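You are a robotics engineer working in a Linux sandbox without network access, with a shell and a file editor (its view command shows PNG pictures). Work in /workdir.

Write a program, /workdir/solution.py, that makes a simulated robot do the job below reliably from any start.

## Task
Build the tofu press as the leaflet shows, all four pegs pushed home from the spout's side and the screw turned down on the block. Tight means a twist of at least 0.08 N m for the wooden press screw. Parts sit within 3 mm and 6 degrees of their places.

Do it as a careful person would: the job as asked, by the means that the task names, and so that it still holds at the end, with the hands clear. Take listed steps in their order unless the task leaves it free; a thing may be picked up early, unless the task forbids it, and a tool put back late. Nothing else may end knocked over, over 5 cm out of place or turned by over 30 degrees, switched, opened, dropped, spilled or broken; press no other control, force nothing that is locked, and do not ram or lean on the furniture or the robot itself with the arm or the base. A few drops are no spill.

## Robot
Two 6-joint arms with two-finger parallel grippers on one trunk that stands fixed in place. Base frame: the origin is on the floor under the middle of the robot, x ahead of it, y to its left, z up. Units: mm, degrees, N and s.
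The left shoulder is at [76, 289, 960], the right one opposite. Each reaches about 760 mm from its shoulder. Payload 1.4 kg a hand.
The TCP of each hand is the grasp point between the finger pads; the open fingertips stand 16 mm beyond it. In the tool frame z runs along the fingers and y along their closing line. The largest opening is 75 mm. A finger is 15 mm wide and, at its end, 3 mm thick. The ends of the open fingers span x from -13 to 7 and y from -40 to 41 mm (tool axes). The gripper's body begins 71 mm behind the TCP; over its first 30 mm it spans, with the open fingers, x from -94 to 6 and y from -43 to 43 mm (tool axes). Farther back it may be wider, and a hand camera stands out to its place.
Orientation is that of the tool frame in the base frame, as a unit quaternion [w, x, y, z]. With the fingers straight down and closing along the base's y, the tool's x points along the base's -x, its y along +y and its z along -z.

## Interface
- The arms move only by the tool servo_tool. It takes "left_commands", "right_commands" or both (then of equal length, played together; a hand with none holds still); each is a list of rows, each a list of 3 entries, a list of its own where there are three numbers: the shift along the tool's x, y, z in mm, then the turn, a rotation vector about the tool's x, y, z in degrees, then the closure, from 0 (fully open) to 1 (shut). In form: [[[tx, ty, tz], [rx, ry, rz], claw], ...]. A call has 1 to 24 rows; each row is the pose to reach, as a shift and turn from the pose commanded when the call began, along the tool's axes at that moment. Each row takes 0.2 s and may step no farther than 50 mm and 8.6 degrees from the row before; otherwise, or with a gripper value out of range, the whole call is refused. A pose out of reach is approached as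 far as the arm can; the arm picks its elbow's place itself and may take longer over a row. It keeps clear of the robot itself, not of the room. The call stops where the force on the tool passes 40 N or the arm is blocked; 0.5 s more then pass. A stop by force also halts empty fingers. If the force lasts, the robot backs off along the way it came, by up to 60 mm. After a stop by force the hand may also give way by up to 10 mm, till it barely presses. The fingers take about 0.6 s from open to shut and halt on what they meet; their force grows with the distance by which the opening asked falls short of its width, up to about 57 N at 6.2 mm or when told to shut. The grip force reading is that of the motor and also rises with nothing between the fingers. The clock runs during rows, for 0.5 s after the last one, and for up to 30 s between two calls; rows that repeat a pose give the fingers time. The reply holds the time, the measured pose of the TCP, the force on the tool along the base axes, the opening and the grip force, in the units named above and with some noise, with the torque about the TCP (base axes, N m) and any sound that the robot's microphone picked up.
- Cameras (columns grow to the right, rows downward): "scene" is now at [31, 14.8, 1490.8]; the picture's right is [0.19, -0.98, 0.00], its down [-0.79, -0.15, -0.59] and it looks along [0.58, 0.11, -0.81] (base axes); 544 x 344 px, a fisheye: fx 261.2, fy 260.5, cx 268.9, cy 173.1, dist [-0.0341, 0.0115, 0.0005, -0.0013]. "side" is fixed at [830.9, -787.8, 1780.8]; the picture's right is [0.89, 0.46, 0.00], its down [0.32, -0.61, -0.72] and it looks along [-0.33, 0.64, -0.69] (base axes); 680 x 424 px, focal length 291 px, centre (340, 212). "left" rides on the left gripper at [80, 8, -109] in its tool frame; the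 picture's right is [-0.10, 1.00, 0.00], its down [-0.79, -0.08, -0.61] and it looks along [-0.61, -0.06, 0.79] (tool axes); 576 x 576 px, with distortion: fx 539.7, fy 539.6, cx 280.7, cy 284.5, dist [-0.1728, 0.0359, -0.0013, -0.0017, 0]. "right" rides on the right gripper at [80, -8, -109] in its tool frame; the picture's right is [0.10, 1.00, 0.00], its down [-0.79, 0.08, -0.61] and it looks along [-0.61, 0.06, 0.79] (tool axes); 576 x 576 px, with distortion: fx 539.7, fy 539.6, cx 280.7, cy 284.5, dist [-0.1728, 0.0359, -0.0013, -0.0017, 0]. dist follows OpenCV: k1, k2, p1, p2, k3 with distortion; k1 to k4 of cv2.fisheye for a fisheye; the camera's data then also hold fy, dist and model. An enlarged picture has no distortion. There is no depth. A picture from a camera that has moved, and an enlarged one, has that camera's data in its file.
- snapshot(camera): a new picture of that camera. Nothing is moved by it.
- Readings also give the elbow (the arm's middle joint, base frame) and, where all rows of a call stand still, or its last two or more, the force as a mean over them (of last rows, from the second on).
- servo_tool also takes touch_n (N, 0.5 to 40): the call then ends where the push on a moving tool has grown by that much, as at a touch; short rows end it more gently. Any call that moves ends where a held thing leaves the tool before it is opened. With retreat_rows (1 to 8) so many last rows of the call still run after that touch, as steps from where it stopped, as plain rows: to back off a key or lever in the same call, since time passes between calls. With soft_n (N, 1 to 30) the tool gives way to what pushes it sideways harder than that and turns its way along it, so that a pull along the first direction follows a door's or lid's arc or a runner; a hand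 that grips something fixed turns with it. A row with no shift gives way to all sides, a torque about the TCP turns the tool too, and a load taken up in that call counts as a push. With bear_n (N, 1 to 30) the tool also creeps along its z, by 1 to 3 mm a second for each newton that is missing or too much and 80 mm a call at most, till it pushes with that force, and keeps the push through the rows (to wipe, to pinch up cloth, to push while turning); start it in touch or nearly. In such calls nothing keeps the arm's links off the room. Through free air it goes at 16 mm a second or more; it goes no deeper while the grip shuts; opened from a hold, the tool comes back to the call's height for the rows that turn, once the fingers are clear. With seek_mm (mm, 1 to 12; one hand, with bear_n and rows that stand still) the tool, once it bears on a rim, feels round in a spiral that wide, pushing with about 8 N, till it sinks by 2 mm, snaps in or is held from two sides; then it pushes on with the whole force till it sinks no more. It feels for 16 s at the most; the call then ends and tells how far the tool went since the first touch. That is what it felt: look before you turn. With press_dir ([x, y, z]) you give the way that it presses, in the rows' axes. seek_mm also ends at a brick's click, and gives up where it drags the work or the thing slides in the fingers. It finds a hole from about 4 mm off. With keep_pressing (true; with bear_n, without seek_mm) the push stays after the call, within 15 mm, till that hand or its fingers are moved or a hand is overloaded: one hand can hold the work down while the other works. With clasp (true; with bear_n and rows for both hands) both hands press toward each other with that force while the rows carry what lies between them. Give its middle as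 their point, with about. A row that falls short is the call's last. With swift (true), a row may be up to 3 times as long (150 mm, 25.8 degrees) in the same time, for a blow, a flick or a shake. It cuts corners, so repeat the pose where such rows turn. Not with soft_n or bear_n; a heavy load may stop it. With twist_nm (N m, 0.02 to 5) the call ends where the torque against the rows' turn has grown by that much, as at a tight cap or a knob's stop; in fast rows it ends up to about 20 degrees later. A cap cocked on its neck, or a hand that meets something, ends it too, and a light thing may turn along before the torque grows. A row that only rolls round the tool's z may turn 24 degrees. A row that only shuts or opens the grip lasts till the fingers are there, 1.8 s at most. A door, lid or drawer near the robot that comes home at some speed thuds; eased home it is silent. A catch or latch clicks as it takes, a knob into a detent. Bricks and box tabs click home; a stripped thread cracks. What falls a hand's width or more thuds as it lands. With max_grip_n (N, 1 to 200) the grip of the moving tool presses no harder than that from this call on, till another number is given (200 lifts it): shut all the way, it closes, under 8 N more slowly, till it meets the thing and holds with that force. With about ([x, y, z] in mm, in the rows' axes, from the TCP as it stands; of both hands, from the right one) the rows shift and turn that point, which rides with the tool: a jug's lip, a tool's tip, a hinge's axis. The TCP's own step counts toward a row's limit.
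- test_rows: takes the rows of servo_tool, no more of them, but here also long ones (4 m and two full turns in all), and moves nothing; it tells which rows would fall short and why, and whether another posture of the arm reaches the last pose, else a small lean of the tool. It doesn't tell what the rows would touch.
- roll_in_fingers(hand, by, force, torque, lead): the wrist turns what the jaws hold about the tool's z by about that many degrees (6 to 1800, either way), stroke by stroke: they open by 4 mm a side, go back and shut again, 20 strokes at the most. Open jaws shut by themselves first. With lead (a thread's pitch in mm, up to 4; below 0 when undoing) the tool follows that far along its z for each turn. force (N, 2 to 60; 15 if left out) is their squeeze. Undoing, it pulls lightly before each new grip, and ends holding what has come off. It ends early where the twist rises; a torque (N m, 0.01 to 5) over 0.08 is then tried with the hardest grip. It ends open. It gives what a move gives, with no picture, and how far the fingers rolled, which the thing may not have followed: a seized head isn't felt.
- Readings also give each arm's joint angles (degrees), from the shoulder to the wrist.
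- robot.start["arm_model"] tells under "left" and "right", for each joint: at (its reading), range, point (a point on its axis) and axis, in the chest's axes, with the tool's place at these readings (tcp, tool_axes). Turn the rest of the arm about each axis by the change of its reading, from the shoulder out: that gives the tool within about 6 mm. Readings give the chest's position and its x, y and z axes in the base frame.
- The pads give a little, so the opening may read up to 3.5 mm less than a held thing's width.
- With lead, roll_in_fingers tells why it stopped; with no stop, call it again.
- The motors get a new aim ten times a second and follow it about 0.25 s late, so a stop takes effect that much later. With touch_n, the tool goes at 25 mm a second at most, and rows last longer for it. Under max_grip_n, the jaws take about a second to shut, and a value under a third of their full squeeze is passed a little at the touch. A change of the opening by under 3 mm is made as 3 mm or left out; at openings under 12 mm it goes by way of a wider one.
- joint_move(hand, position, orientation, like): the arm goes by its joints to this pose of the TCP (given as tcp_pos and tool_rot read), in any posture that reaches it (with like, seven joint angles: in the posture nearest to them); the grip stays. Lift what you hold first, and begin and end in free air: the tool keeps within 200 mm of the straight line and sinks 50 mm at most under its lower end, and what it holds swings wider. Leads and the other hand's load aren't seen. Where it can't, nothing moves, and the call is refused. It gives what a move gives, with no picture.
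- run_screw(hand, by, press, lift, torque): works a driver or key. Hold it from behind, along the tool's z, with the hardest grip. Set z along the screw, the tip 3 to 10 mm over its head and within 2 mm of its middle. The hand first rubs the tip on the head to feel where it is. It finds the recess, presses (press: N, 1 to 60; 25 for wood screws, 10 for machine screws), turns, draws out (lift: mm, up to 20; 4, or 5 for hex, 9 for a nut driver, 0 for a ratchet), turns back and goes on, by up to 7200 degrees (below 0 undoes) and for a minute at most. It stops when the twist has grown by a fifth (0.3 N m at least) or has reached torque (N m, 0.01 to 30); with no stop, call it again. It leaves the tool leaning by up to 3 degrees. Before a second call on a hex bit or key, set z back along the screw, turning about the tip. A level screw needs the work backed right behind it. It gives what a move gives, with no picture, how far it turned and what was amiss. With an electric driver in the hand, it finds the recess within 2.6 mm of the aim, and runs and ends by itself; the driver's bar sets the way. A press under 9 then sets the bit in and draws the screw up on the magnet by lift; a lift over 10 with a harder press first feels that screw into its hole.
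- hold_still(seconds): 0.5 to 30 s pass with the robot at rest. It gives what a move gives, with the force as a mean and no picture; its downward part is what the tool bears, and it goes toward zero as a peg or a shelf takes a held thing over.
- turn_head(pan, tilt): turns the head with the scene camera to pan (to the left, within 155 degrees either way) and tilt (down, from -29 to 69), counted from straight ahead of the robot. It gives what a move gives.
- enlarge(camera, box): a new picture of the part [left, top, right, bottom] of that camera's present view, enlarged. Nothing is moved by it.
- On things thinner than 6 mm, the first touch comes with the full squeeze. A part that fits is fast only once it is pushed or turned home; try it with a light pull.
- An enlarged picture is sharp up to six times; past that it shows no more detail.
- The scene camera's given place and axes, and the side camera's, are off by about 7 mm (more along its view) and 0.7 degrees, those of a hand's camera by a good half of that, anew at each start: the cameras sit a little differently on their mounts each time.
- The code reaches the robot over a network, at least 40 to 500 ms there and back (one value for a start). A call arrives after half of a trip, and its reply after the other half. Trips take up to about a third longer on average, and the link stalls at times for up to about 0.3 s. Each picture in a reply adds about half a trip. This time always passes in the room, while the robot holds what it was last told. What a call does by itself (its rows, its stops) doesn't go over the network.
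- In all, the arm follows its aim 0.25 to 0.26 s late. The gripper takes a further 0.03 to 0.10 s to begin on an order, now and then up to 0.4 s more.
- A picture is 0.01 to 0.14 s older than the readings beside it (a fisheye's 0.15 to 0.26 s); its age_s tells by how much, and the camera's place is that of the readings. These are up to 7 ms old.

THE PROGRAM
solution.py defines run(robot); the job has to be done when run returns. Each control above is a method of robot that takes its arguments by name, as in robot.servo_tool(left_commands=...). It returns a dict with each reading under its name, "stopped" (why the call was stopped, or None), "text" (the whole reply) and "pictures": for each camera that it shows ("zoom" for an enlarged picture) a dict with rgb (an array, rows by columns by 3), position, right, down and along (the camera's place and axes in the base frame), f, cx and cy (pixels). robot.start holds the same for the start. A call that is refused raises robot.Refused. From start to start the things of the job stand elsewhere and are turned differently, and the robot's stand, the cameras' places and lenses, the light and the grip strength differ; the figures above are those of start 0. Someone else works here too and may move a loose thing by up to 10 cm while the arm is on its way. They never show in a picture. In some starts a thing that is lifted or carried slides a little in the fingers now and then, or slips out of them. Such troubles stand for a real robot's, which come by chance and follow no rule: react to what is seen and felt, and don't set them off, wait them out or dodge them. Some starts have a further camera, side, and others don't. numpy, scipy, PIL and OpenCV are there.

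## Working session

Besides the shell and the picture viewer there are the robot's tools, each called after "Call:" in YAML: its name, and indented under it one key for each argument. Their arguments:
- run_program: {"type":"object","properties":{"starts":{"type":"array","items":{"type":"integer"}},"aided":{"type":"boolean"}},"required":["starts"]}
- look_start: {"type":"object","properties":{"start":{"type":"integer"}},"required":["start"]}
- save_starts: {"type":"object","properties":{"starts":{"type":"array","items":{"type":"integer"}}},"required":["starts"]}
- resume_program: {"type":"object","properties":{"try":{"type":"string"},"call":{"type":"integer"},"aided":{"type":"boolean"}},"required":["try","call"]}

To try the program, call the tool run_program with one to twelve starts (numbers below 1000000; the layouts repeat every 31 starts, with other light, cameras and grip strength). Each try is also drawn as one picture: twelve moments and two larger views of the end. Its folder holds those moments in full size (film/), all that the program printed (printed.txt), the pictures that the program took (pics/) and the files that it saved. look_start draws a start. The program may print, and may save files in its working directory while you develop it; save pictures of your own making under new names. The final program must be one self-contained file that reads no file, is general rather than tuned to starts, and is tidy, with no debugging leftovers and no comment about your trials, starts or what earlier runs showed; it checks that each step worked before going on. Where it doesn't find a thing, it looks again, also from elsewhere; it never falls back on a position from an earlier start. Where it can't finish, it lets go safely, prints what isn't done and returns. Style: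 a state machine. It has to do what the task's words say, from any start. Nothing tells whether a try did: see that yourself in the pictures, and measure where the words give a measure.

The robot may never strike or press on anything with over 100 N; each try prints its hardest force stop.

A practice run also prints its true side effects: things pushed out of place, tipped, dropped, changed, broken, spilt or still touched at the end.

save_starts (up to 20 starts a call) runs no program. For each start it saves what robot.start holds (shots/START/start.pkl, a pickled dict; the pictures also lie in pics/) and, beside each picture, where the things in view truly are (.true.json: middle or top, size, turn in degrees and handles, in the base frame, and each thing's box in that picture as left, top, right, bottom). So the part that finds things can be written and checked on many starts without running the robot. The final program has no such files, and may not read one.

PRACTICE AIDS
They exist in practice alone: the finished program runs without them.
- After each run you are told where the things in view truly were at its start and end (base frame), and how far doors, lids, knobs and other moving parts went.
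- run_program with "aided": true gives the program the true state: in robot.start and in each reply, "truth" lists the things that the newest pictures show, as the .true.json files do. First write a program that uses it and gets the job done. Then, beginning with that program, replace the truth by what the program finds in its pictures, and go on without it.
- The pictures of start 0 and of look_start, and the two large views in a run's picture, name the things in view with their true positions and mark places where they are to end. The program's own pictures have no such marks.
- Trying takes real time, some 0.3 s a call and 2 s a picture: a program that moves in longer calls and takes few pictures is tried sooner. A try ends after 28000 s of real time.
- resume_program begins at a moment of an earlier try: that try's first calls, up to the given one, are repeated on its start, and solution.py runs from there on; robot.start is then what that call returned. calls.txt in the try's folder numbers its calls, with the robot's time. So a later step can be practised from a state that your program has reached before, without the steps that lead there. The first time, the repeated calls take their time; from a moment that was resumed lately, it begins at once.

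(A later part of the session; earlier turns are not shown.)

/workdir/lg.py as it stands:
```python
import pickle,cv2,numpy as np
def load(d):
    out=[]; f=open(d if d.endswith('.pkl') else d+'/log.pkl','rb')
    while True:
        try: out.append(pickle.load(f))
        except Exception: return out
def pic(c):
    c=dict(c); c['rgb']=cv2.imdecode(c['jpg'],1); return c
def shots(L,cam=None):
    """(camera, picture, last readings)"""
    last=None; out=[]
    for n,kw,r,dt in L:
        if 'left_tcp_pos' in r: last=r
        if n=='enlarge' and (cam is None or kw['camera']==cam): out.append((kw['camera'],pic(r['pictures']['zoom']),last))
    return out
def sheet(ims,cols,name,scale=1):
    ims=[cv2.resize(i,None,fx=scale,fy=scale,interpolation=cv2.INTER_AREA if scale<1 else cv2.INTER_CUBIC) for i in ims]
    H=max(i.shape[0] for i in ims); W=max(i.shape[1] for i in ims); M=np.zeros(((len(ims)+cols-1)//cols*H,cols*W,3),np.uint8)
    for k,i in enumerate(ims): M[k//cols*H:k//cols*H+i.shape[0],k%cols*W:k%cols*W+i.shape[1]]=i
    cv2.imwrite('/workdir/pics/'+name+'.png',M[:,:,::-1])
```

```bash
cd /workdir && cat src/40_arm.py
```

```text
# ---------------------------------------------------------------- the arms

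def about(axis, degrees):
    """Rotation matrices about one of the axes, for any array of angles."""
    angle = np.radians(degrees)
    R = np.zeros(np.shape(angle) + (3, 3))
    a, b = (axis + 1) % 3, (axis + 2) % 3
    R[..., axis, axis] = 1
    R[..., a, a] = R[..., b, b] = np.cos(angle)
    R[..., b, a], R[..., a, b] = np.sin(angle), -np.sin(angle)
    return R


def frames(p, R):
    T = np.zeros(np.broadcast_shapes(np.shape(p)[:-1], np.shape(R)[:-2]) + (4, 4))
    T[..., :3, :3], T[..., :3, 3], T[..., 3, 3] = R, p, 1
    return T


class Linkage:
    """Kinematics of one arm, from its first joint; all methods but the Jacobian take arrays of postures or poses."""
    LIMITS = np.array([[-148, 173], [-88, 118], [13.76, 175], [-88, 88], [2, 178], [-118, 118]])
    LINKS, SHOULDER, KINK, TCP = vec(264, 252.24, 74), 20.0, 13.76, vec(44, 0, 166.3)

    def __init__(self, side):
        self.side = side

    def points(self, q):
        """Shoulder, elbow, and both wrist joints."""
        slopes = np.radians(np.cumsum(q[..., 1:4], -1) - vec(0, self.KINK, 0))
        out, up = (np.cumsum(np.insert(self.LINKS * f(slopes), 0, 0, -1), -1) for f in (np.sin, np.cos))
        out, bearing = out + self.SHOULDER, np.radians(self.side * q[..., :1])
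        return np.stack([out * np.cos(bearing), out * np.sin(bearing), up], -1)

    def forward(self, q):
        R = (about(2, self.side * q[..., 0]) @ about(1, q[..., 1:4].sum(-1))
             @ about(0, self.side * (q[..., 4] - 90)) @ about(2, self.side * q[..., 5]))
        return frames(self.points(q)[..., 3, :] + R @ self.TCP, R)

    def solve(self, T):
        """Joint angles for tool poses, and the room (degrees, or mm of reach) that they leave."""
        wrist = T[..., :3, 3] - T[..., :3, :3] @ self.TCP
        bearing = np.degrees(np.arctan2(wrist[..., 1], wrist[..., 0]))
        R = about(2, -bearing) @ T[..., :3, :3]
        roll = -np.degrees(np.arcsin(np.clip(R[..., 1, 2], -1, 1)))
        pitch = (np.degrees(np.arctan2(R[..., 0, 2], R[..., 2, 2])) + 30) % 360 - 30
        R = about(0, -roll) @ about(1, -pitch) @ R
        spin = np.degrees(np.arctan2(R[..., 1, 0], R[..., 0, 0]))
        upper, fore, last = self.LINKS
        out = np.hypot(wrist[..., 0], wrist[..., 1]) - self.SHOULDER - last * np.sin(np.radians(pitch))
        up = wrist[..., 2] - last * np.cos(np.radians(pitch))
        span = np.hypot(out, up)
        bend = np.arccos(np.clip((span ** 2 - upper ** 2 - fore ** 2) / (2 * upper * fore), -1, 1))
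        lift = np.degrees(np.arctan2(out, up) - np.arctan2(fore * np.sin(bend), upper + fore * np.cos(bend)))
        elbow = np.degrees(bend) + self.KINK
        q = np.stack([self.side * bearing, lift, elbow, pitch - lift - elbow, 90 + self.side * roll, self.side * spin], -1)
        return q, np.minimum(upper + fore - span, self.room(q) + 99 * (span > upper + fore))

    def room(self, q):
        return np.minimum(q - self.LIMITS[:, 0], self.LIMITS[:, 1] - q).min(-1)

    def jacobian(self, q, origin):
        """Motion (mm, radians) about an origin for a degree of each joint."""
        plane = about(2, self.side * q[0])
        roll = plane @ about(1, q[1:4].sum())[:, 0]
        axes = np.radians([self.side * EZ, plane[:, 1], plane[:, 1], plane[:, 1], self.side * roll,
                           self.side * self.forward(q)[:3, 2]])
        pivots = np.vstack([0 * EZ, self.points(q)[[0, 1, 2, 3, 3]]])
        return np.vstack([np.cross(axes, origin - pivots).T, axes.T])


class Joints(Node):
    """The tool's frame on an arm; its six uncertain numbers are what the joints' readings are off by."""

    def __init__(self, belief, linkage, stand):
        super().__init__(belief, "joints", np.eye(4), stand)
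        self.linkage, self.q, self.offset = linkage, np.zeros(6), np.zeros(6)

    def twist(self, origin):
        stand = self.parent.world()
        return np.kron(np.eye(2), stand[:3, :3]) @ self.linkage.jacobian(self.q + self.offset, carry(inverse(stand), origin))

    def nudge(self, step):
        self.state = self.offset + step

    @property
    def state(self):
        return self.offset

    @state.setter
    def state(self, offset):
        self.offset, self.pose = offset, self.linkage.forward(self.q + offset)


class Trouble(Exception):
    """Something did not go as planned; the state machine takes stock and goes on from there."""


class Arm:
    """An arm with its hand and camera. Poses are true ones; postures are in terms of the readings."""
    FRICTION = vec(0.38, 0.75, 0.55, 0.38, 0.4, 0.36)
    STIFFNESS = vec(1.4, 1.4, 1.4, 0.175, 0.175, 0.175)
    OFFSETS = vec(0.15, 0.7, 0.35, 2.5, 1.4, 2.5)
    WOBBLE, PLAY = vec(0.7, 0.4, 0.6, 0.08, 0.08, 0.08), 0.11
    OPEN, TRUNK = 75.0, vec(155, 420, 930)
    BULK = np.array([(85, 0, -115, 35), (-90, 0, -85, 20), (-44, 0, -166, 40)] + [(x, s * 55, -70, 15) for x in (-90, 0) for s in BOTH])

    def __init__(self, world, name, side):
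        start, belief = world.robot.start, world.belief
        self.world, self.name, self.side = world, name, side
        self.linkage, self.root = Linkage(side), vec(*start["chest position"]) + vec(60, -300 * side, 0)
        self.stand = Node(belief, "stand", frame(self.root, turn((0, -0.6, 0))))
        self.joints = Joints(belief, self.linkage, self.stand)
        self.hand = Node(belief, name, np.eye(4), self.joints)
        self.mount = inverse(self._tool(start)) @ camera_pose(start["pictures"][name])
        self.eye = Node(belief, name, self.mount.copy(), self.hand)
        self.fingers = [Fixture(shape, self.hand) for shape in FINGERS]
        self.limbs = [Fixture(LIMB, self.stand) for _ in range(2)]
        self.covers = self.fingers + [Fixture(PALM, self.hand), Fixture(CUFF, self.hand)] + self.limbs
        self.stand.loosen([9, 4, 3, 0.35, 0.4, 0.45])
        self.joints.loosen(self.OFFSETS)
        self.hand.loosen(self.WOBBLE)
        self.eye.loosen([4, 2.5, 4.5, 0.3, 0.3, 0.3])
        self.bias, self.friction = np.zeros(6), self.FRICTION.copy()
        self.claw, self.held, self.load, self.span = 0.0, None, 0.0, 0.0
        self.read(start)
        self.aim = self.q
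        self.parking = self.linkage.solve(frame(vec(170, -230 * side, 50), np.diag([-1.0, 1, -1])))[0]

    def _tool(self, reply):
        w, x, y, z = reply[self.name + "_tool_rot"]
        return frame(reply[self.name + "_tcp_pos"], Rotation.from_quat([x, y, z, w]).as_matrix())

    @property
    def q(self):
        return self.joints.q

    @property
    def pose(self):
        return self.hand.world()

    @property
    def parked(self):
        return np.abs(self.q - self.parking).max() < 8

    def read(self, reply):
        self.width = reply[self.name + "_gripper_width"]
        for finger, side in zip(self.fingers, BOTH):
            finger.pose = frame((0, side * self.width / 2, 0))
        self.note(self._tool(reply))

    def note(self, tool):
        """Take in a reading of the tool's pose; a move lets the hand stray anew, mostly by the first joint's play."""
        q = self.linkage.solve(shifted(tool, -self.root))[0]
        step, self.joints.q = np.abs(q - self.q), q
        self.joints.nudge(0)
        T = self.joints.pose
        swing = np.append(np.radians(np.cross(EZ, T[:3, 3])) @ T[:3, :3], T[2, :3])
        self.hand.fade(np.exp(-0.5 * min(step.max(), 1) - step.max() / 8), np.c_[np.diag(self.WOBBLE), self.PLAY * swing])
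        self.joints.loosen(0.015 * np.sqrt(step))
        points = self.linkage.points(self.q)
        for limb, a, b in zip(self.limbs, points, points[1:]):
            along = unit(b - a)
            across = unit(np.cross(EZ, points[2]))
            limb.pose = frame(a, np.c_[np.cross(across, along), across, along])

    def solve(self, T):
        """Postures for true tool poses, and the room that they leave."""
        q, room = self.linkage.solve(inverse(self.stand.pose) @ T @ inverse(self.hand.pose))
        q = q - self.joints.offset
        return q, np.minimum(np.minimum(room, self.linkage.room(q)), self.off_trunk(q))

    def off_trunk(self, q):
        """How far the hand and its camera keep from the robot's trunk."""
        T = self.linkage.forward(q)
        centres = self.BULK[:, :3] @ np.swapaxes(T[..., :3, :3], -1, -2) + T[..., None, :3, 3] + self.root
        excess = np.maximum(np.abs(centres) - self.TRUNK, 0)
        return (np.linalg.norm(excess, axis=-1) - self.BULK[:, 3]).min(-1)

    def forward(self, q):
        return self.stand.pose @ self.linkage.forward(q + self.joints.offset) @ self.hand.pose

    def give(self, q, force, point):
        """By how much the soft joints yield when a point of the tool exerts a force."""
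        rows = self.linkage.jacobian(q, carry(self.linkage.forward(q), point))[:3]
        return np.degrees(force @ rows) / 1000 / self.STIFFNESS

    def spaced(self, start, path, shift, rot):
        """The path with points put in, so that no step is longer than this."""
        out = []
        for q in path:
            poses = self.linkage.forward(np.linspace(start, q, 9))
            moved = np.linalg.norm(np.diff(poses[:, :3, 3], axis=0), axis=1).max()
            spun = np.linalg.norm(turn_of(poses[1:, :3, :3] @ poses[:-1, :3, :3].transpose(0, 2, 1)), axis=1).max()
            count = int(max(8 * moved / shift, 8 * spun / rot, np.abs(q - start).max() / (1.5 * rot)) + 1)
            out += list(np.linspace(start, q, count + 1)[1:])
            start = q
        return out

    def send(self, aims, **options):
        """Play joint aims, with the claw as it is set."""
        aims = self.spaced(self.aim, aims, 46, 8)
        while aims:
            chunk, aims = aims[:24], aims[24:]
            poses = inverse(self.linkage.forward(self.aim)) @ self.linkage.forward(np.array(chunk))
            rows = [[T[:3, 3].tolist(), turn_of(T).tolist(), self.claw] for T in poses]
            reply = self.world.servo(**{self.name + "_commands": rows}, **options)
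            if reply["stopped"] or "out of reach" in reply["text"]:
                self.anchor(reply)
                raise Trouble(f"the {self.name} arm was stopped: {reply['stopped'] or 'out of reach'}")
            self.aim = chunk[-1]

    def anchor(self, reply):
        """After a move that was cut short, aim at where the arm is, so that the aim is known again."""
        self.aim = self.q
        self.read(self.world.robot.joint_move(hand=self.name, position=list(reply[self.name + "_tcp_pos"]),
                                              orientation=list(reply[self.name + "_tool_rot"]),
                                              like=list(reply[self.name + "_joint angles"])))

    def follow(self, path, push=None, free=True, **options):
        """Run through postures, aiming ahead by the joints' friction and by what bears the load.

        A push is a force and the point of the tool that is to exert it; it builds up over the first rows.
        After a move through free air, what the joints missed by is learnt.
        """
        if not len(path):
            return
        aims, way, last = [], np.zeros(6), self.q
        for k, q in enumerate(path):
            moving = np.abs(q - last) > 0.04
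            way, last = np.where(moving, np.sign(q - last), way), np.where(moving, q, last)
            aim = q + self.bias
            if self.held:
                aim = aim + self.give(q, self.load * EZ, carry(self.held.pose, self.held.kind.centre))
            lead = self.friction * way
            if push:
                extra = self.give(q, *push) * min((k + 1) / 2, 1)
                aim, lead = aim + extra, np.where(np.abs(extra) > 0.5, self.friction * np.sign(extra), lead)
            aims.append(aim + lead)
        aims.append(aims[-1] if push else aim)
        self.send(np.clip(aims, self.linkage.LIMITS[:, 0] + vec(1, 1, 5, 1, 1, 1), self.linkage.LIMITS[:, 1] - 1), **options)
        if free:
            missed = np.clip(path[-1] - self.q, -0.8, 0.8)
            self.bias = np.clip(self.bias + 0.35 * missed, -2.5, 2.5)
            self.friction = np.clip(self.friction + 0.08 * missed * way, 0.6 * self.FRICTION, 1.5 * self.FRICTION)

    def glide(self, poses, pace=8.0, **how):
        """Move the tool along straight lines through poses, by about so many mm a row."""
        stations, last = [], self.pose
        for T in poses:
            shift, rot = gap(last, T)
            count = int(max(length(shift), 1.5 * length(rot)) / pace + 1)
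            stations += [between(last, T, (k + 1) / count) for k in range(count)]
            last = T
        path, room = self.solve(np.array(stations))
        if how.get("free", True) and room[len(room) // 2:].min() < -3:
            raise Trouble(f"the {self.name} arm does not reach")
        self.follow(path, **how)

    def settle(self, T, within, tries=4, points=None):
        """Correct until the tool, or some points that ride with it, are this near to a pose."""
        points = vec(0, 0, 10)[None] if points is None else points
        for k in range(tries + 1):
            if (np.abs(carry(T, points) - carry(self.pose, points)) < within).all():
                return True
            if k < tries:
                self.glide([T], 4)
        return False

    def jaws(self, opening, force=200):
        """Set the fingers' opening; at zero they shut on what is between them."""
        self.claw = float(np.clip(1 - opening / self.OPEN, 0, 1))
        self.send([self.aim], max_grip_n=force)

    def ease(self):
        """Stop pushing: aim at where the arm is."""
        self.send([self.q + self.bias] * 2)
```

```bash
cd /workdir && cat src/50_survey.py; grep -h "PLAN peg" runs/016_*/dev.txt | cut -c1-140 | head -70
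```

```text
# ---------------------------------------------------------------- finding things on the table

class Survey:
    """The head's pictures, joined into a plan view of the table, in which parts are searched by colour and outline."""
    NEAR, FAR, HALF = 170, 790, 760
    HUES = {"pale": (53, 90), "honey": (52, 68), "brown": (30, 51), "red": (2, 32)}

    def __init__(self, world, tiles):
        self.world = world
        at, down = np.array(tiles[0]["position"], float), np.c_[-EY, -EX, -EZ]
        f = at[2] - world.table.pose[2, 3]
        view = dict(f=f, cx=self.HALF - at[1], cy=self.FAR - at[0])
        size = (2 * self.HALF, self.FAR - self.NEAR)
        total, weights = 0, 0
        for tile in tiles:
            warp = self._lens(view) @ down.T @ camera_pose(tile)[:3, :3] @ np.linalg.inv(self._lens(tile))
            rows, columns = (np.minimum(np.arange(n), np.arange(n)[::-1]) / n for n in tile["rgb"].shape[:2])
            weight = (np.minimum.outer(rows, columns) * tile["f"] / 500).astype(np.float32) ** 4
            weight = cv2.warpPerspective(weight, warp, size)[..., None]
            total, weights = total + weight * cv2.warpPerspective(tile["rgb"], warp, size), weights + weight
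        eye = world.plan_eye
        eye.pose = inverse(camera_pose(tiles[0])) @ frame(at, down)
        self.picture = Picture(dict(view, rgb=total / (weights + 1e-12)), eye)
        self._colours()

    @staticmethod
    def _lens(data):
        return np.array([[data["f"], 0, data["cx"] - 0.5], [0, data["f"], data["cy"] - 0.5], [0, 0, 1]])

    def _colours(self):
        """Maps of how well each spot has each of the kit's tints, judged against the bare table."""
        small = cv2.resize(self.picture.rgb, None, fx=1 / 3, fy=1 / 3, interpolation=cv2.INTER_AREA) + 4
        hue = np.log(small[..., :2] / small[..., 1:])
        middle = (slice(40, -50), slice(60, -60))
        grey = (np.abs(hue[middle]).max(2) < 0.15) & (small[middle][..., 1] > np.median(small[middle][..., 1]))
        hue -= np.median(hue[middle][grey], 0)
        light = small[..., 1] / np.median(small[middle][grey][:, 1])
        bare = (np.linalg.norm(hue, axis=2) < 0.045) & (light > 0.6) & (light < 1.15)
        _, labels, stats, _ = cv2.connectedComponentsWithStats(cv2.erode(np.uint8(bare), np.ones((3, 3))))
        patches = np.isin(labels, 1 + np.flatnonzero(stats[1:, 4] > 0.15 * stats[1:, 4].max()))
        self.top = cv2.fillConvexPoly(np.zeros(bare.shape, np.uint8), cv2.convexHull(cv2.findNonZero(np.uint8(patches))), 1)
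        angle, strength = np.degrees(np.arctan2(hue[..., 1], hue[..., 0])), np.linalg.norm(hue, axis=2)
        wood = np.clip((strength - 0.1) / 0.08, 0, 1) * (0.35 + 0.65 * self.top)
        self.tints = {name: wood * np.clip(1 + np.minimum(angle - lo, hi - angle) / 5, 0, 1)
                      for name, (lo, hi) in self.HUES.items()}
        self.tints["red"] = np.maximum(self.tints["red"], (light < 0.4) * (angle < 45) * (hue[..., 0] > 0.08) * self.top)
        self.tints["green"] = np.clip((hue[..., 1] - hue[..., 0] - 0.04) / 0.05, 0, 1) * (hue[..., 0] < 0.02)

    def ground(self, cells, height=0.0):
        """Points at a height over the table that cells (column, row) of the shrunk maps show."""
        picture, eye = self.picture, self.picture.eye.world()
        rays = np.c_[(3 * cells + 1 - picture.centre) / picture.f, np.ones(len(cells))] @ eye[:3, :3].T
        return eye[:3, 3] + rays * (self.world.table.pose[2, 3] + height - eye[2, 3]) / rays[:, 2:]

    def front(self):
        """Slope and offset of the table's front edge, as x against y."""
        columns = np.flatnonzero(self.top.any(0))
        columns = columns[len(columns) // 4:-len(columns) // 4]
        edge = self.ground(np.c_[columns, len(self.top) - self.top[::-1, columns].argmax(0)])
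        return np.polyfit(edge[:, 1], edge[:, 0], 1)

    def outline(self):
        """The corners of the table's top, as far as it is in view."""
        return self.ground(cv2.convexHull(cv2.findNonZero(self.top))[:, 0])[:, :2].astype(np.float32)

    def _area(self, body):
        mask = np.zeros(self.top.shape, np.uint8)
        for lo, hi in body.shape.hull:
            corners = carry(body.world(), np.array(list(itertools.product(*zip(lo - 1.5, hi + 1.5)))))
            cells = np.round((self.picture.project(corners)[0] - 1) / 3).astype(np.int32)
            cv2.fillConvexPoly(mask, cv2.convexHull(cells), 1)
        return mask

    def _unexplained(self, part):
        """The map of a part's tint, faded where known things account for it."""
        tint = self.tints[part.shape.tint]
        for body in self.world.known() + [self.world.leaflet]:
            if body.shape.tint != "green" and part not in body.chain():
                tint = tint * (1 - self._area(body) * {"paper": 1, "honey": 0.8}.get(body.shape.tint, 0.6))
        return tint.astype(np.float32)

    def _spots(self, part, tint):
        """Where a part's middle may be: on a grid, near its tint and over the table."""
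        _, width, size = np.sort(part.shape.hi - part.shape.lo) / 3
        near, around = (cv2.blur(tint * self.top, (int(span),) * 2) for span in (min(width, 60), size))
        cells = np.argwhere((near > 0.22) & (around * size > 0.2 * width))[:, ::-1]
        cells = cells[(cells % (1 if width < 10 else 2) == 0).all(1)]
        return cells[cells[:, 0] > self.top.shape[1] / 2] if part.name == "right tray" else (
            cells[cells[:, 0] < self.top.shape[1] / 2] if part.name == "left tray" else cells)

    def _matches(self, part, tint, R, spots):
        """How well the part, resting in this attitude, fits the picture at each of some spots near each other."""
        T = part.kind.resting(R, spots.mean(0))
        rows = part.shape.outline(carry(inverse(T), self.picture.eye.world()[:3, 3]))
        rows = rows[::len(rows) // 150 + 1]
        outward = rows[:, 6:9] + rows[:, 9:12]
        seen = ~part.shape.hides(carry(inverse(T), self.picture.eye.world()[:3, 3]), rows[:, :3] + 0.25 * outward)
        rows, outward = rows[seen], outward[seen]
        pixel, depth = self.picture.project(carry(T, rows[:, :3]))
        along, out = (self.picture.project(carry(T, rows[:, :3] + 0.1 * v))[0] - pixel for v in (rows[:, 3:6], outward))
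        normal = unit(np.c_[-along[:, 1], along[:, 0]])
        normal *= np.sign((normal * out).sum(1, keepdims=True))
        layer = np.round(np.arctan2(normal[:, 1], normal[:, 0]) * 8 / np.pi).astype(int) % 8
        slides = self.picture.project(spots)[0] - self.picture.project(spots.mean(0))[0]
        cells = np.float32((pixel + slides[:, None] * (depth.max() / depth)[:, None] + 0.5) / 3)
        maps, score = self.picture.oriented(), 0
        for image, step, weight, plane in ((maps, 0, 1.2, layer), (tint, -1, 0.7, 0), (tint, 1.6, -0.35 * rows[:, 12], 0)):
            x, y = np.moveaxis((cells + np.float32(step * normal)).astype(np.int32), -1, 0)
            flat = (plane * tint.shape[0] + np.clip(y, 0, tint.shape[0] - 1)) * tint.shape[1] + np.clip(x, 0, tint.shape[1] - 1)
            score = score + (image.ravel()[flat] * weight).mean(1)
        return score

    def _guesses(self, part, tint, attitudes, count):
        cells, found = self._spots(part, tint), []
        patch = (cells // (70, 110)) @ (1, 100)
        for group in (cells[patch == key] for key in np.unique(patch)):
            for R in attitudes:
                spots = self.ground(group, np.ptp(part.shape.corners @ R[2]) / 2 + 5)
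                spots[:, 2] = self.world.level(spots, part)
                scores = self._matches(part, tint, R, spots)
                found += [(scores[k], R, spots[k]) for k in np.argsort(-scores)[:6]]
        found.sort(key=lambda entry: -entry[0])
        guesses = []
        for _, R, spot in found[:300]:
            T = part.kind.resting(R, spot)
            twins = T @ part.kind.turns
            if all(np.abs(carry(other, part.shape.corners) - part.shape.corners @ twins[:, :3, :3].transpose(0, 2, 1)
                          - twins[:, None, :3, 3]).max((1, 2)).min() > 14 for other in guesses) and self.world.overlap(part, T) < 5:
                guesses.append(T)
                if len(guesses) == count:
                    break
        return guesses

    def worth(self, part, others):
        """How well the picture bears out a part where it is believed to be, from 0 to 1."""
        marks = Marks(self.picture, [part], others)
        if len(marks.point) < 8:
            return 0.0
        offsets, likely = self.picture.edges_near(marks, 4)
        edges = (likely * np.exp(-0.5 * (offsets / 1.3) ** 2)).max(1)
        inside = (marks.pixel - 3 * marks.normal - 1) / 3
        tint = sample(self.tints[part.shape.tint].astype(np.float32), inside[:, :1], inside[:, 1:])[:, 0]
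        return float((edges * (0.15 + 0.85 * tint)).sum() / (len(edges) + 4))

    def _settle(self, part, guess, others, rough):
        self.world.lay(part, guess, 4, 5)
        fit = Fit(self.world.belief, self.picture, [part], others)
        if rough:
            fit.search([part], 2.0)
        fit.refine([5, 3.5] * rough + [2.2, 1.5, 1.5])
        fit.keep()

    def polish(self, tray):
        """A tray's rim has several edges side by side: try it a little to each side and keep the best fit."""
        belief, others, tried = self.world.belief, [body for body in self.world.known() if body is not tray], []
        before = belief.save()
        for x, y in itertools.product((0, -3.5, 3.5, -7, 7), repeat=2):
            self._settle(tray, shifted(tray.world(), (x, y, 0)), others, False)
            tried.append((self.worth(tray, others), belief.save()))
            belief.restore(before)
        belief.restore(max(tried, key=lambda entry: entry[0])[1])

    def _tried(self, part, attitudes, count):
        """Some likely poses, each with its worth and with how much of the part's tint it accounts for."""
        belief, others, tried = self.world.belief, self.world.known(), []
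        before, tint = belief.save(), self._unexplained(part)
        for guess in self._guesses(part, tint, attitudes, count):
            self._settle(part, guess, others, True)
            worth = self.worth(part, others) * (self.world.overlap(part, part.world()) < 4)
            tried.append((worth, (self._area(part) * tint).sum(), part.world()))
            belief.restore(before)
        return tried

    def find(self, part):
        """Look for a part, first as it usually lies and then in any attitude; if it is found, it becomes known."""
        kind = part.kind
        usual = [R for R in kind.attitudes if R[2] @ kind.attitudes[0][2] > 0.9]
        tried = self._tried(part, usual, 4)
        if max([0] + [entry[0] for entry in tried]) < 0.66 and len(usual) < len(kind.attitudes):
            tried += self._tried(part, kind.attitudes, 10)
        worth, _, pose = max(tried, key=lambda entry: entry[0] * entry[1] ** 0.4, default=(0, 0, None))
        if worth > (0.15 if part in self.world.trays else 0.36):
            self._settle(part, pose, self.world.known(), False)
            part.known = True
 354  659.6 PLAN peg left cost 4.2 w16 [378.5 443.6 762.5] [ 0.8 -0.  -0.6] step 9 (1, 1) 0
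 395  729.6 PLAN peg left cost 4.4 w16 [384.3 399.1 765. ] [ 0.3 -0.  -0.9] step 10 (1, 1) 12
 467  861.5 PLAN peg left cost 3.0 w16 [382.6 354.6 763.7] [ 0.5  0.  -0.9] step 12 (1, 1) 0
 509  933.8 PLAN peg left cost 2.5 w16 [385.  310.2 764.9] [ 0.3 -0.  -0.9] step 13 (1, 1) 0
 355  577.0 PLAN peg left cost 6.8 w16 [331.6 383.2 769.1] [-0. -0. -1.] step None None 0
 375  610.2 PLAN peg left cost 6.4 w16 [308.9 500.  755. ] [ 0.8 -0.3 -0.5] step 9 (1, 1) 0
 418  682.7 PLAN peg left cost 4.7 w16 [328.9 337.8 769. ] [ 0.3  0.  -0.9] step 10 (1, 1) 12
 479  775.3 PLAN peg left cost 3.5 w16 [333.  293.4 769.3] [ 0.2  0.  -1. ] step 12 (1, 1) 12
 517  833.2 PLAN peg left cost 2.4 w16 [332.4 249.5 768.6] [ 0.3  0.  -0.9] step 13 (1, 1) 0
 350  624.1 PLAN peg left cost 5.4 w16 [382.4 302.5 765.7] [ 0.6 -0.  -0.8] step 9 (1, 1) 12
 406  722.8 PLAN peg left cost 4.4 w16 [387.2 347.  767.4] [ 0.3 -0.  -0.9] step 10 (1, 1) 12
 470  833.7 PLAN peg left cost 2.8 w16 [385.7 391.5 765.7] [ 0.5 -0.  -0.9] step 12 (1, 1) 0
 498  880.9 PLAN peg left cost 2.0 w16 [388.3 435.7 766.8] [ 0.3 -0.  -0.9] step 13 (1, 1) 0
 352  643.4 PLAN peg right cost 8.3 w16 [326.6 189.  767.2] [ 0.2  0.2 -1. ] step 9 (1, 1) 12
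 394  714.6 PLAN peg left cost 5.3 w16 [326.3 236.4 767.3] [ 0.3 -0.  -0.9] step 10 (1, 1) 12
 480  868.1 PLAN peg left cost 3.0 w16 [328.1 280.4 767.1] [ 0.3 -0.  -0.9] step 12 (1, 1) 0
 513  919.5 PLAN peg left cost 2.4 w16 [330.  324.4 766.9] [ 0.3 -0.  -0.9] step 13 (1, 1) 0
 482  794.7 PLAN peg left cost 7.8 w16 [303.7 144.3 768.1] [-0.  0. -1.] step None None 0
 499  827.7 PLAN peg left cost 7.8 w16 [304.5 188.4 767.9] [-0. -0. -1.] step None None 0
 515  855.7 PLAN peg left cost 7.8 w16 [305.2 232.3 767.7] [-0. -0. -1.] step None None 0
 531  882.3 PLAN peg left cost 7.8 w16 [305.9 277.2 767.3] [-0. -0. -1.] step None None 0
 548  910.3 PLAN peg left cost 9.0 w16 [319.2 340.3 759.1] [-0.2  0.5 -0.9] step 9 (1, 1) 28
 610 1026.8 PLAN peg left cost 4.8 w16 [351.8 400.7 759.5] [ 0.2 -0.2 -1. ] step 10 (1, 1) 12
 685 1145.3 PLAN peg left cost 4.1 w16 [380.1 420.9 757.7] [-0.   0.6 -0.8] step 12 (1, 1) 0
 720 1203.4 PLAN peg left cost 2.6 w16 [417.4 375.7 759.9] [-0.   0.4 -0.9] step 13 (1, 1) 0
 347  655.8 PLAN peg left cost 5.7 w16 [350.2 296.8 767.5] [-0.  0. -1.] step None None 0
 365  690.5 PLAN peg left cost 5.6 w16 [351.  341.3 767.1] [ 0.  0. -1.] step None None 0
 381  716.9 PLAN peg left cost 4.8 w16 [310.3 523.8 755.5] [ 0.8 -0.  -0.6] step 9 (1, 1) 0
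 469  870.6 PLAN peg left cost 4.9 w16 [327.4 527.1 755.6] [ 0.8 -0.  -0.6] step 9 (1, 1) 0
 557 1023.6 PLAN peg left cost 6.4 w16 [326.7 537.7 755.7] [ 0.8 -0.  -0.6] step 9 (1, 1) 0
 650 1185.6 PLAN peg left cost 6.4 w16 [328.5 547.2 755.7] [ 0.7 -0.3 -0.6] step 9 (1, 1) 0
 741 1343.7 PLAN peg left cost 7.9 w16 [312.5 537.2 755.7] [ 0.8 -0.  -0.6] step 9 (1, 1) 0
 835 1503.6 PLAN peg left cost 7.9 w16 [314.9 490.1 755.7] [ 0.8 -0.  -0.6] step 9 (1, 1) 0
 307  509.2 PLAN peg left cost 8.1 w16 [371.9 242.4 763. ] [ 0.8 -0.  -0.6] step 9 (1, 1) 28
 383  621.9 PLAN peg left cost 4.5 w16 [378.  286.3 767. ] [ 0.3 -0.  -0.9] step 10 (1, 1) 12
 445  718.4 PLAN peg left cost 3.1 w16 [376.1 374.9 766.1] [ 0.5 -0.  -0.9] step 12 (1, 1) 0
 472  757.5 PLAN peg left cost 2.3 w16 [378.3 330.3 767.1] [ 0.3 -0.  -0.9] step 13 (1, 1) 0
 340  633.9 PLAN peg left cost 6.7 w16 [350.4 388.7 766.5] [-0. -0. -1.] step None None 0
 359  670.0 PLAN peg left cost 6.1 w16 [320.3 547.7 753. ] [ 0.9  0.  -0.5] step 9 (1, 1) 0
 454  846.4 PLAN peg left cost 6.3 w16 [333.9 550.9 753.6] [ 0.8  0.3 -0.5] step 9 (1, 1) 0
 480  889.5 PLAN peg left cost 7.9 w16 [308.5 541.3 753.7] [ 0.9 -0.  -0.5] step 9 (1, 1) 0
 549 1024.4 PLAN peg left cost 4.0 w16 [346.5 343.1 766.9] [ 0.3  0.  -0.9] step 10 (1, 1) 12
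 614 1142.5 PLAN peg left cost 3.5 w16 [349.2 299.6 766.9] [ 0.2  0.  -1. ] step 12 (1, 1) 12
 639 1187.1 PLAN peg left cost 2.5 w16 [347.3 255.4 766.1] [ 0.3  0.  -0.9] step 13 (1, 1) 0
 312  569.6 PLAN peg left cost 5.4 w16 [354.5 299.4 767.8] [ 0. -0. -1.] step None None 0
 330  604.7 PLAN peg left cost 4.6 w16 [311.  536.6 756.1] [ 0.8 -0.  -0.6] step 9 (1, 1) 0
 416  748.7 PLAN peg left cost 5.4 w16 [354.6 343.8 768.4] [ 0.  0. -1.] step None None 0
 432  781.1 PLAN peg left cost 4.6 w16 [311.5 560.5 756.7] [ 0.8 -0.  -0.6] step 9 (1, 1) 0
 518  924.6 PLAN peg left cost 9.3 w16 [347.6 390.9 766.3] [ 0.5 -0.2 -0.8] step 9 (1, 1) 28
 557  986.9 PLAN peg left cost 3.9 w16 [350.1 431.4 768.6] [ 0.3  0.  -0.9] step 10 (1, 1) 12
 623 1094.0 PLAN peg left cost 3.0 w16 [362.4 492.2 759.9] [ 0.3  0.2 -0.9] step 12 (1, 1) 0
 650 1139.2 PLAN peg left cost 2.4 w16 [380.3 564.3 760.2] [ 0.3 -0.  -0.9] step 13 (1, 1) 0
 391  652.5 PLAN peg left cost 6.2 w16 [335.9 268.3 769.1] [-0.  0. -1.] step None None 0
 410  688.7 PLAN peg left cost 6.1 w16 [339.3 312.4 769.2] [-0.  0. -1.] step None None 0
 426  716.5 PLAN peg left cost 5.2 w16 [310.8 547.5 757.3] [ 0.8  0.  -0.6] step 9 (1, 1) 0
 516  863.9 PLAN peg left cost 8.0 w16 [378.5 457.8 759.1] [-0.3  0.6 -0.8] step 9 (1, 1) 28
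 574  967.1 PLAN peg left cost 4.1 w16 [337.5 356.5 768.9] [ 0.3 -0.  -0.9] step 10 (1, 1) 12
 640 1072.8 PLAN peg left cost 3.5 w16 [340.8 400.7 768.6] [ 0.3 -0.  -0.9] step 12 (1, 1) 12
 680 1133.7 PLAN peg left cost 2.0 w16 [344.3 547.1 762.4] [ 0.3 -0.1 -1. ] step 13 (1, 1) 0
```

```bash
cd /workdir && cat rp.py ed.py st.py dev.sh build.sh; ls runs | tail -15
```

```text
# replay helper: rp.load(dir, n) -> world, arm, args, kwargs, with a robot that hands out the logged pictures
import devprog, pickle, glob
from devprog import *
import lg
class Rep:
    class Refused(Exception): pass
    def __init__(s,d):
        s.L={e[2]['n']:e for e in lg.load(d)}; s.n=0
        st=min(s.L); s.start=dict(s.L[st][2])
    def enlarge(s,**k):
        s.n+=1; return dict(pictures=dict(zoom=lg.pic(s.L[s.n][2]['pictures']['zoom'])))
_R={}
def look_at(d,n):
    r=_R.setdefault(d,None) or Rep(d); _R[d]=r; r.n=n-1
    return loads(open('%s/ck/l%04d.pkl'%(d,n),'rb').read(),r)
def job_at(d,n):
    r=_R.setdefault(d,None) or Rep(d); _R[d]=r; r.n=n
    return loads(open(sorted(glob.glob('%s/ck/j%04d_*.pkl'%(d,n)))[0],'rb').read(),r)
def sub(f,a,b,n=1):
    import glob
    f=glob.glob('/workdir/src/%s*'%f)[0]
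    s=open(f).read(); assert s.count(a)>=1,(f,a); assert n==0 or s.count(a)==1,('ambiguous',f,a); open(f,'w').write(s.replace(a,b))
# compact story of a run: one line per move
import sys,re
for d in sys.argv[1:]:
    print('==',d); line=''; t0=0
    for l in open('runs/%s/dev.txt'%d):
        w=l.split()
        if len(w)<3 or not w[0].isdigit(): continue
        k=w[2]; nums=lambda s:[float(x) for x in re.findall(r'-?\d+\.\d*',s)]
        if k=='PLAN' or k in('RAKE','PUSH_HOME','TIGHTEN','RECOVER','FINISH'):
            if line: print(line[:260])
            line='%s %ds '%(w[0],float(w[1]))+(re.sub(r'\[.*\] step','',' '.join(w[3:])).replace(' board','').replace('cost ','').replace('None None 0','aside') if k=='PLAN' else k)+':'
            ax=0 if 'peg' in l else 2
        elif k in('PRESS','ENTER','PECK'): line+=' %s%.0f'%({'PRESS':'','ENTER':'e','PECK':'p'}[k],abs(nums(l.split('rel')[1])[ax]))
        elif k=='WITHDRAW': line+=' W'
        elif k=='SEATED': line+=' OK'+re.search(r'\[.*?\]',l).group(0).replace('  ',' ')
        elif k=='TROUBLE:': line+=' !!'+' '.join(w[3:])[:70]
        elif k in('SOUND','STOPPED','REFUSED'): line+=' '+k
    print(line[:260])
#!/bin/bash
# dev.sh 'extra python' : builds the instrumented solution.py
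cd /workdir; ./build.sh; cat prog.py src/x_dev.py > devprog.py; (cat devprog.py; echo "$1") > solution.py; python -c "import ast;ast.parse(open('solution.py').read())"
#!/bin/bash
cd /workdir; cat src/[0-9]*.py > prog.py
015_start13
015_start3
015_start8
016_start3
016_start32
016_start33
016_start35
016_start36
016_start37
016_start38
016_start39
016_start40
016_start41
016_start43
016_start45
```

```bash
cd /workdir && for r in 3 32 43; do awk '/PLAN screw/{f=1} f' runs/016_start$r/dev.txt | grep -E "ENTER|PRESS|OBSERVE|SEATED|STATE|STROKE" | cut -c1-150 | head -12; echo; done; grep -h "PLAN" runs/016_*/dev.txt | awk '{for(i=1;i<=NF;i++){if($i=="cost")c=$(i+1); if($i=="step")s=$(i+1)}; a[s]=a[s]" "c} END{for(k in a)print k":"a[k]}' | sort -n
```

```text
 103  220.2   OBSERVE rel [-4.3  3.3 11.9] [ 1.7 14.4 -0.3] tips [-5.2  3.3  7.7]
 105  227.0   ENTER rel [ 1.  -0.   2.4] [-0.   0.1 -0. ] tips [ 0.9 -0.   2.4]
 106  228.1   PRESS rel [-0.9 -0.5 -0.5] [0.  0.2 0.1] tips [-0.7 -0.5 -0.5]
 108  228.1   OBSERVE rel [0.5 0.9 0.2] [-0.   0.2  0.3] tips [0.9 0.9 0.2]
 112  233.9 SEATED long board [0.2 0.6 0.3] [-0.1  0.   0.1]
 129  259.7   OBSERVE rel [-2.7  4.3 14.3] [ 1.6 14.1  0. ] tips [-3.2  4.4 10.2]
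 131  266.5   ENTER rel [-0.6 -0.8  0. ] [0.1 0.1 0.1] tips [-0.5 -0.8 -0.1]
 132  267.7   PRESS rel [0.  0.3 0.8] [-0.3 -0.1 -0.1] tips [-0.1  0.3  1.3]
 134  267.7   OBSERVE rel [ 0.6 -0.4  0.5] [-0.2 -0.2  0. ] tips [ 0.6 -0.4  0.9]
 138  273.7 SEATED long board [ 0.2 -0.   0.3] [ 0.1 -0.2 -0. ]
 153  299.4   OBSERVE rel [ 1.6 -2.2 66.8] [-12.   -0.1   0.1] tips [ 1.6 -2.2 65.6]
 155  306.0   ENTER rel [-0.1 -1.3 56.4] [-0.3  0.1 -0.3] tips [-0.1 -1.7 56.3]

  67  127.9   OBSERVE rel [-0.8  1.6 17.3] [ 1.5 14.  -0.2] tips [-1.6  1.6 13.5]
  71  135.9   ENTER rel [ 0.1 -1.7  1.2] [-0.2 -0.1  0.1] tips [ 0.2 -1.7  1.6]
  72  136.9   PRESS rel [1.4 0.4 0.3] [-0.2 -0.1  0.1] tips [1.5 0.4 0.6]
  74  136.9   OBSERVE rel [ 0.5 -0.6  0.6] [ 0.  -0.3 -0. ] tips [ 0.5 -0.6  0.6]
  78  141.5 SEATED long board [ 0.3 -0.6  0.6] [ 0.  -0.1  0. ]
  95  164.8   OBSERVE rel [ 3.   1.2 17. ] [  1.6 -13.6   0.1] tips [ 3.6  1.3 13.1]
  96  169.5   ENTER rel [ 0.6 -0.1  0.5] [ 0.1 -0.2  0.1] tips [ 0.7 -0.1  0.4]
  97  170.6   PRESS rel [ 0.4  0.5 -0.8] [-0.1  0.1  0. ] tips [ 0.5  0.5 -0.6]
  99  170.6   OBSERVE rel [ 0.3 -0.6  0.3] [-0.   0.2 -0.1] tips [ 0.2 -0.6  0.4]
 103  175.6 SEATED long board [ 0.2 -0.1  0.4] [ 0.   0.  -0.1]
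 118  198.5   OBSERVE rel [-0.1 -0.4 64.7] [-11.7   0.3   0.1] tips [-0.1 -0.4 63.1]
 120  204.6   ENTER rel [-0.6 -0.5 54.4] [-0.4 -0.2 -0.2] tips [-0.5 -0.8 54.7]

  92  199.4   OBSERVE rel [-0.9  2.4 17.9] [ 1.4 14.  -0. ] tips [-1.4  2.4 14.1]
  94  205.6   ENTER rel [-0.3 -0.6 -0. ] [ 0.  -0.1 -0.3] tips [-0.9 -0.7 -0. ]
  95  206.8   PRESS rel [ 0.9  0.8 -0.1] [-0.1 -0.1  0.1] tips [ 1.1  0.9 -0. ]
  97  206.8   OBSERVE rel [0.7 0.4 0.4] [-0.2  0.3  0.1] tips [0.8 0.4 0.7]
 101  212.0 SEATED long board [0.2 0.6 0.6] [-0.2  0.2  0.1]
 117  234.9   OBSERVE rel [-3.3  3.1 16.2] [ 1.4 14.3 -0.1] tips [-4.1  3.2 12.3]
 118  240.1   ENTER rel [-0.6 -0.4 -0.2] [0.1 0.3 0.1] tips [-0.4 -0.4 -0.4]
 119  241.3   PRESS rel [-0.3  0.1  0.1] [ 0.  -0.1 -0. ] tips [-0.3  0.1  0.1]
 121  241.3   OBSERVE rel [ 0.1  0.4 -0.2] [-0.2  0.3  0.1] tips [0.2 0.4 0.1]
 125  246.8 SEATED long board [-0.2  0.6  0.2] [-0.   0.1 -0.2]
 140  271.5   OBSERVE rel [ 1.4 -2.2 66.1] [-12.3  -0.1   0. ] tips [ 1.4 -2.4 64.9]
 141  276.3   ENTER rel [-1.2 -0.1 52.5] [-0.4 -0.   0. ] tips [-1.2 -0.1 52.5]

0: 1.3 1.3 1.3 1.3 1.3 1.7 0.3 0.9 1.3 1.3 1.3 1.3 1.3
None: 6.7 6.3 2.7 1.9 6.3 1.9 6.8 6.3 2.7 1.9 3.4 3.5 6.7 2.7 6.5 1.9 6.0 1.9 3.7 5.3 7.3 7.9 7.8 7.8 7.8 7.8 6.2 2.7 9.0 1.9 8.5 5.7 5.6 2.7 6.6 1.9 6.8 1.9 6.6 1.9 6.7 2.7 6.4 1.9 5.4 5.4 2.7 6.4 1.9 6.2 6.1
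1: 1.6 1.3 1.3 1.3 1.3 1.3 0.3 1.3 1.3 1.5 1.3 1.3 1.3
2: 0.2 6.2 3.1 0.2 3.4 2.1 0.2 0.2 0.2 4.5 4.1 0.2 1.6
3: 3.2 0.2 0.2 0.2 0.2 0.2 0.2 1.5 0.2 0.2 0.2
4: 4.8 3.7 4.8 3.8 3.7 4.8 3.8 3.7 4.9 3.7
5: 0.1 0.1 0.1 0.1 0.1 0.1 0.1 0.1 0.1 0.1
6: 1.3 1.3 1.3 1.3 1.3 1.3 1.3 4.3 1.3 1.3
7: 4.0 3.9 4.0 4.2 3.5 4.0 3.7 4.0 4.1 3.9 3.7
8: 3.4 3.4 3.3 4.2 4.5 3.4 3.4 3.4 3.4 3.4 3.4 4.9
9: 4.2 6.4 5.4 8.3 9.0 4.8 4.9 6.4 6.4 7.9 7.9 8.1 6.1 6.3 7.9 4.6 4.6 9.3 5.2 8.0
10: 4.4 4.7 4.4 5.3 4.8 4.5 4.0 3.9 4.1
11: 2.0 2.0 2.0 2.6 4.0 2.1 2.0 2.0 1.9
12: 3.0 3.5 2.8 3.0 4.1 3.1 3.5 3.0 3.5
13: 2.5 2.4 2.0 2.4 2.6 2.3 2.5 2.4 2.0
14: 3.4 3.6 2.8 3.6 3.8 3.7 4.2 5.1 3.9
```

```bash
cd /workdir && cat src/30_belief.py | sed -n 1,110p
```

```text
# ---------------------------------------------------------------- what is known, and how well

class Node:
    """A frame with six uncertain numbers: a shift (mm) and a turn (degrees) in its parent's axes."""

    def __init__(self, belief, name, pose, parent=None, shape=None):
        self.belief, self.name, self.pose, self.parent, self.shape = belief, name, pose, parent, shape
        self.slot = belief.add(self)

    def world(self):
        return self.pose if self.parent is None else self.parent.world() @ self.pose

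    def chain(self):
        return [self] + ([] if self.parent is None else self.parent.chain())

    def twist(self, origin):
        """Motion about an origin (mm, radians, world axes) for each of the node's six numbers."""
        axes = EYE if self.parent is None else self.parent.world()[:3, :3]
        spin = np.radians(1) * axes
        return np.block([[axes, skew(self.world()[:3, 3] - origin) @ spin], [0 * EYE, spin]])

    def nudge(self, step):
        self.pose = shifted(turned(self.pose, step[3:]), step[:3])

    @property
    def state(self):
        return self.pose

    @state.setter
    def state(self, pose):
        self.pose = pose

    def fade(self, share, doubt):
        """Forget part of what is known of a frame that strays about its parent by this much."""
        cov = self.belief.cov
        self.pose = between(np.eye(4), self.pose, share)
        cov[self.slot] *= share
        cov[:, self.slot] *= share
        self.loosen(np.sqrt(1 - share ** 2) * doubt)

    def put(self, pose, doubt, parent=None, pivot=None):
        """Start anew from a world pose, with these standard deviations."""
        self.parent = parent
        self.pose = pose if parent is None else inverse(parent.world()) @ pose
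        self.belief.cov[self.slot], self.belief.cov[:, self.slot] = 0, 0
        self.loosen(doubt, pivot)

    def loosen(self, doubt, pivot=None):
        """Add doubt, as six numbers or as columns of them; turns are about the frame's origin or a point of its parent."""
        modes = np.diag(np.array(doubt, float)) if np.ndim(doubt) == 1 else doubt
        if pivot is not None:
            modes[:3, 3:] = np.radians(skew(pivot - self.pose[:3, 3])) @ modes[3:, 3:]
        self.belief.cov[np.ix_(self.slot, self.slot)] += modes @ modes.T


class Fixture(Node):
    """A body whose pose on its parent is not in doubt."""

    def __init__(self, shape, parent, pose=np.eye(4)):
        self.shape, self.parent, self.pose = shape, parent, pose

    def chain(self):
        return self.parent.chain()


class Belief:
    """One Kalman filter over the poses of the arms, the cameras and the parts."""

    def __init__(self):
        self.nodes, self.cov = [], np.zeros((0, 0))

    def add(self, node):
        self.nodes.append(node)
        self.cov = np.pad(self.cov, (0, 6))
        slot = np.arange(len(self.cov) - 6, len(self.cov))
        self.cov[slot, slot] = 1e-6
        return slot

    def save(self):
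        return [node.state for node in self.nodes], self.cov.copy()

    def restore(self, saved):
        for node, state in zip(self.nodes, saved[0]):
            node.state = state
        self.cov = saved[1].copy()

    def nudge(self, step):
        for node in self.nodes:
            if step[node.slot].any():
                node.nudge(step[node.slot])

    def relative(self, node, other, origin):
        """How a node moves against another, about an origin, for each number of the state."""
        rows = np.zeros((6, len(self.cov)))
        for sign, end in ((1, node), (-1, other)):
            for link in ([] if end is None else end.chain()):
                rows[:, link.slot] += sign * link.twist(origin)
        return rows

    def doubt(self, node, other, point):
        """Standard deviations (mm along the world's axes) of a point of one node against another."""
        rows = self.relative(node, other, point)[:3]
        return np.sqrt(np.diag(rows @ self.cov @ rows.T))

    def gain(self, information):
        """Covariance after measurements with this information matrix."""
        cov = np.linalg.solve(np.eye(len(self.cov)) + self.cov @ information, self.cov)
        return (cov + cov.T) / 2
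```

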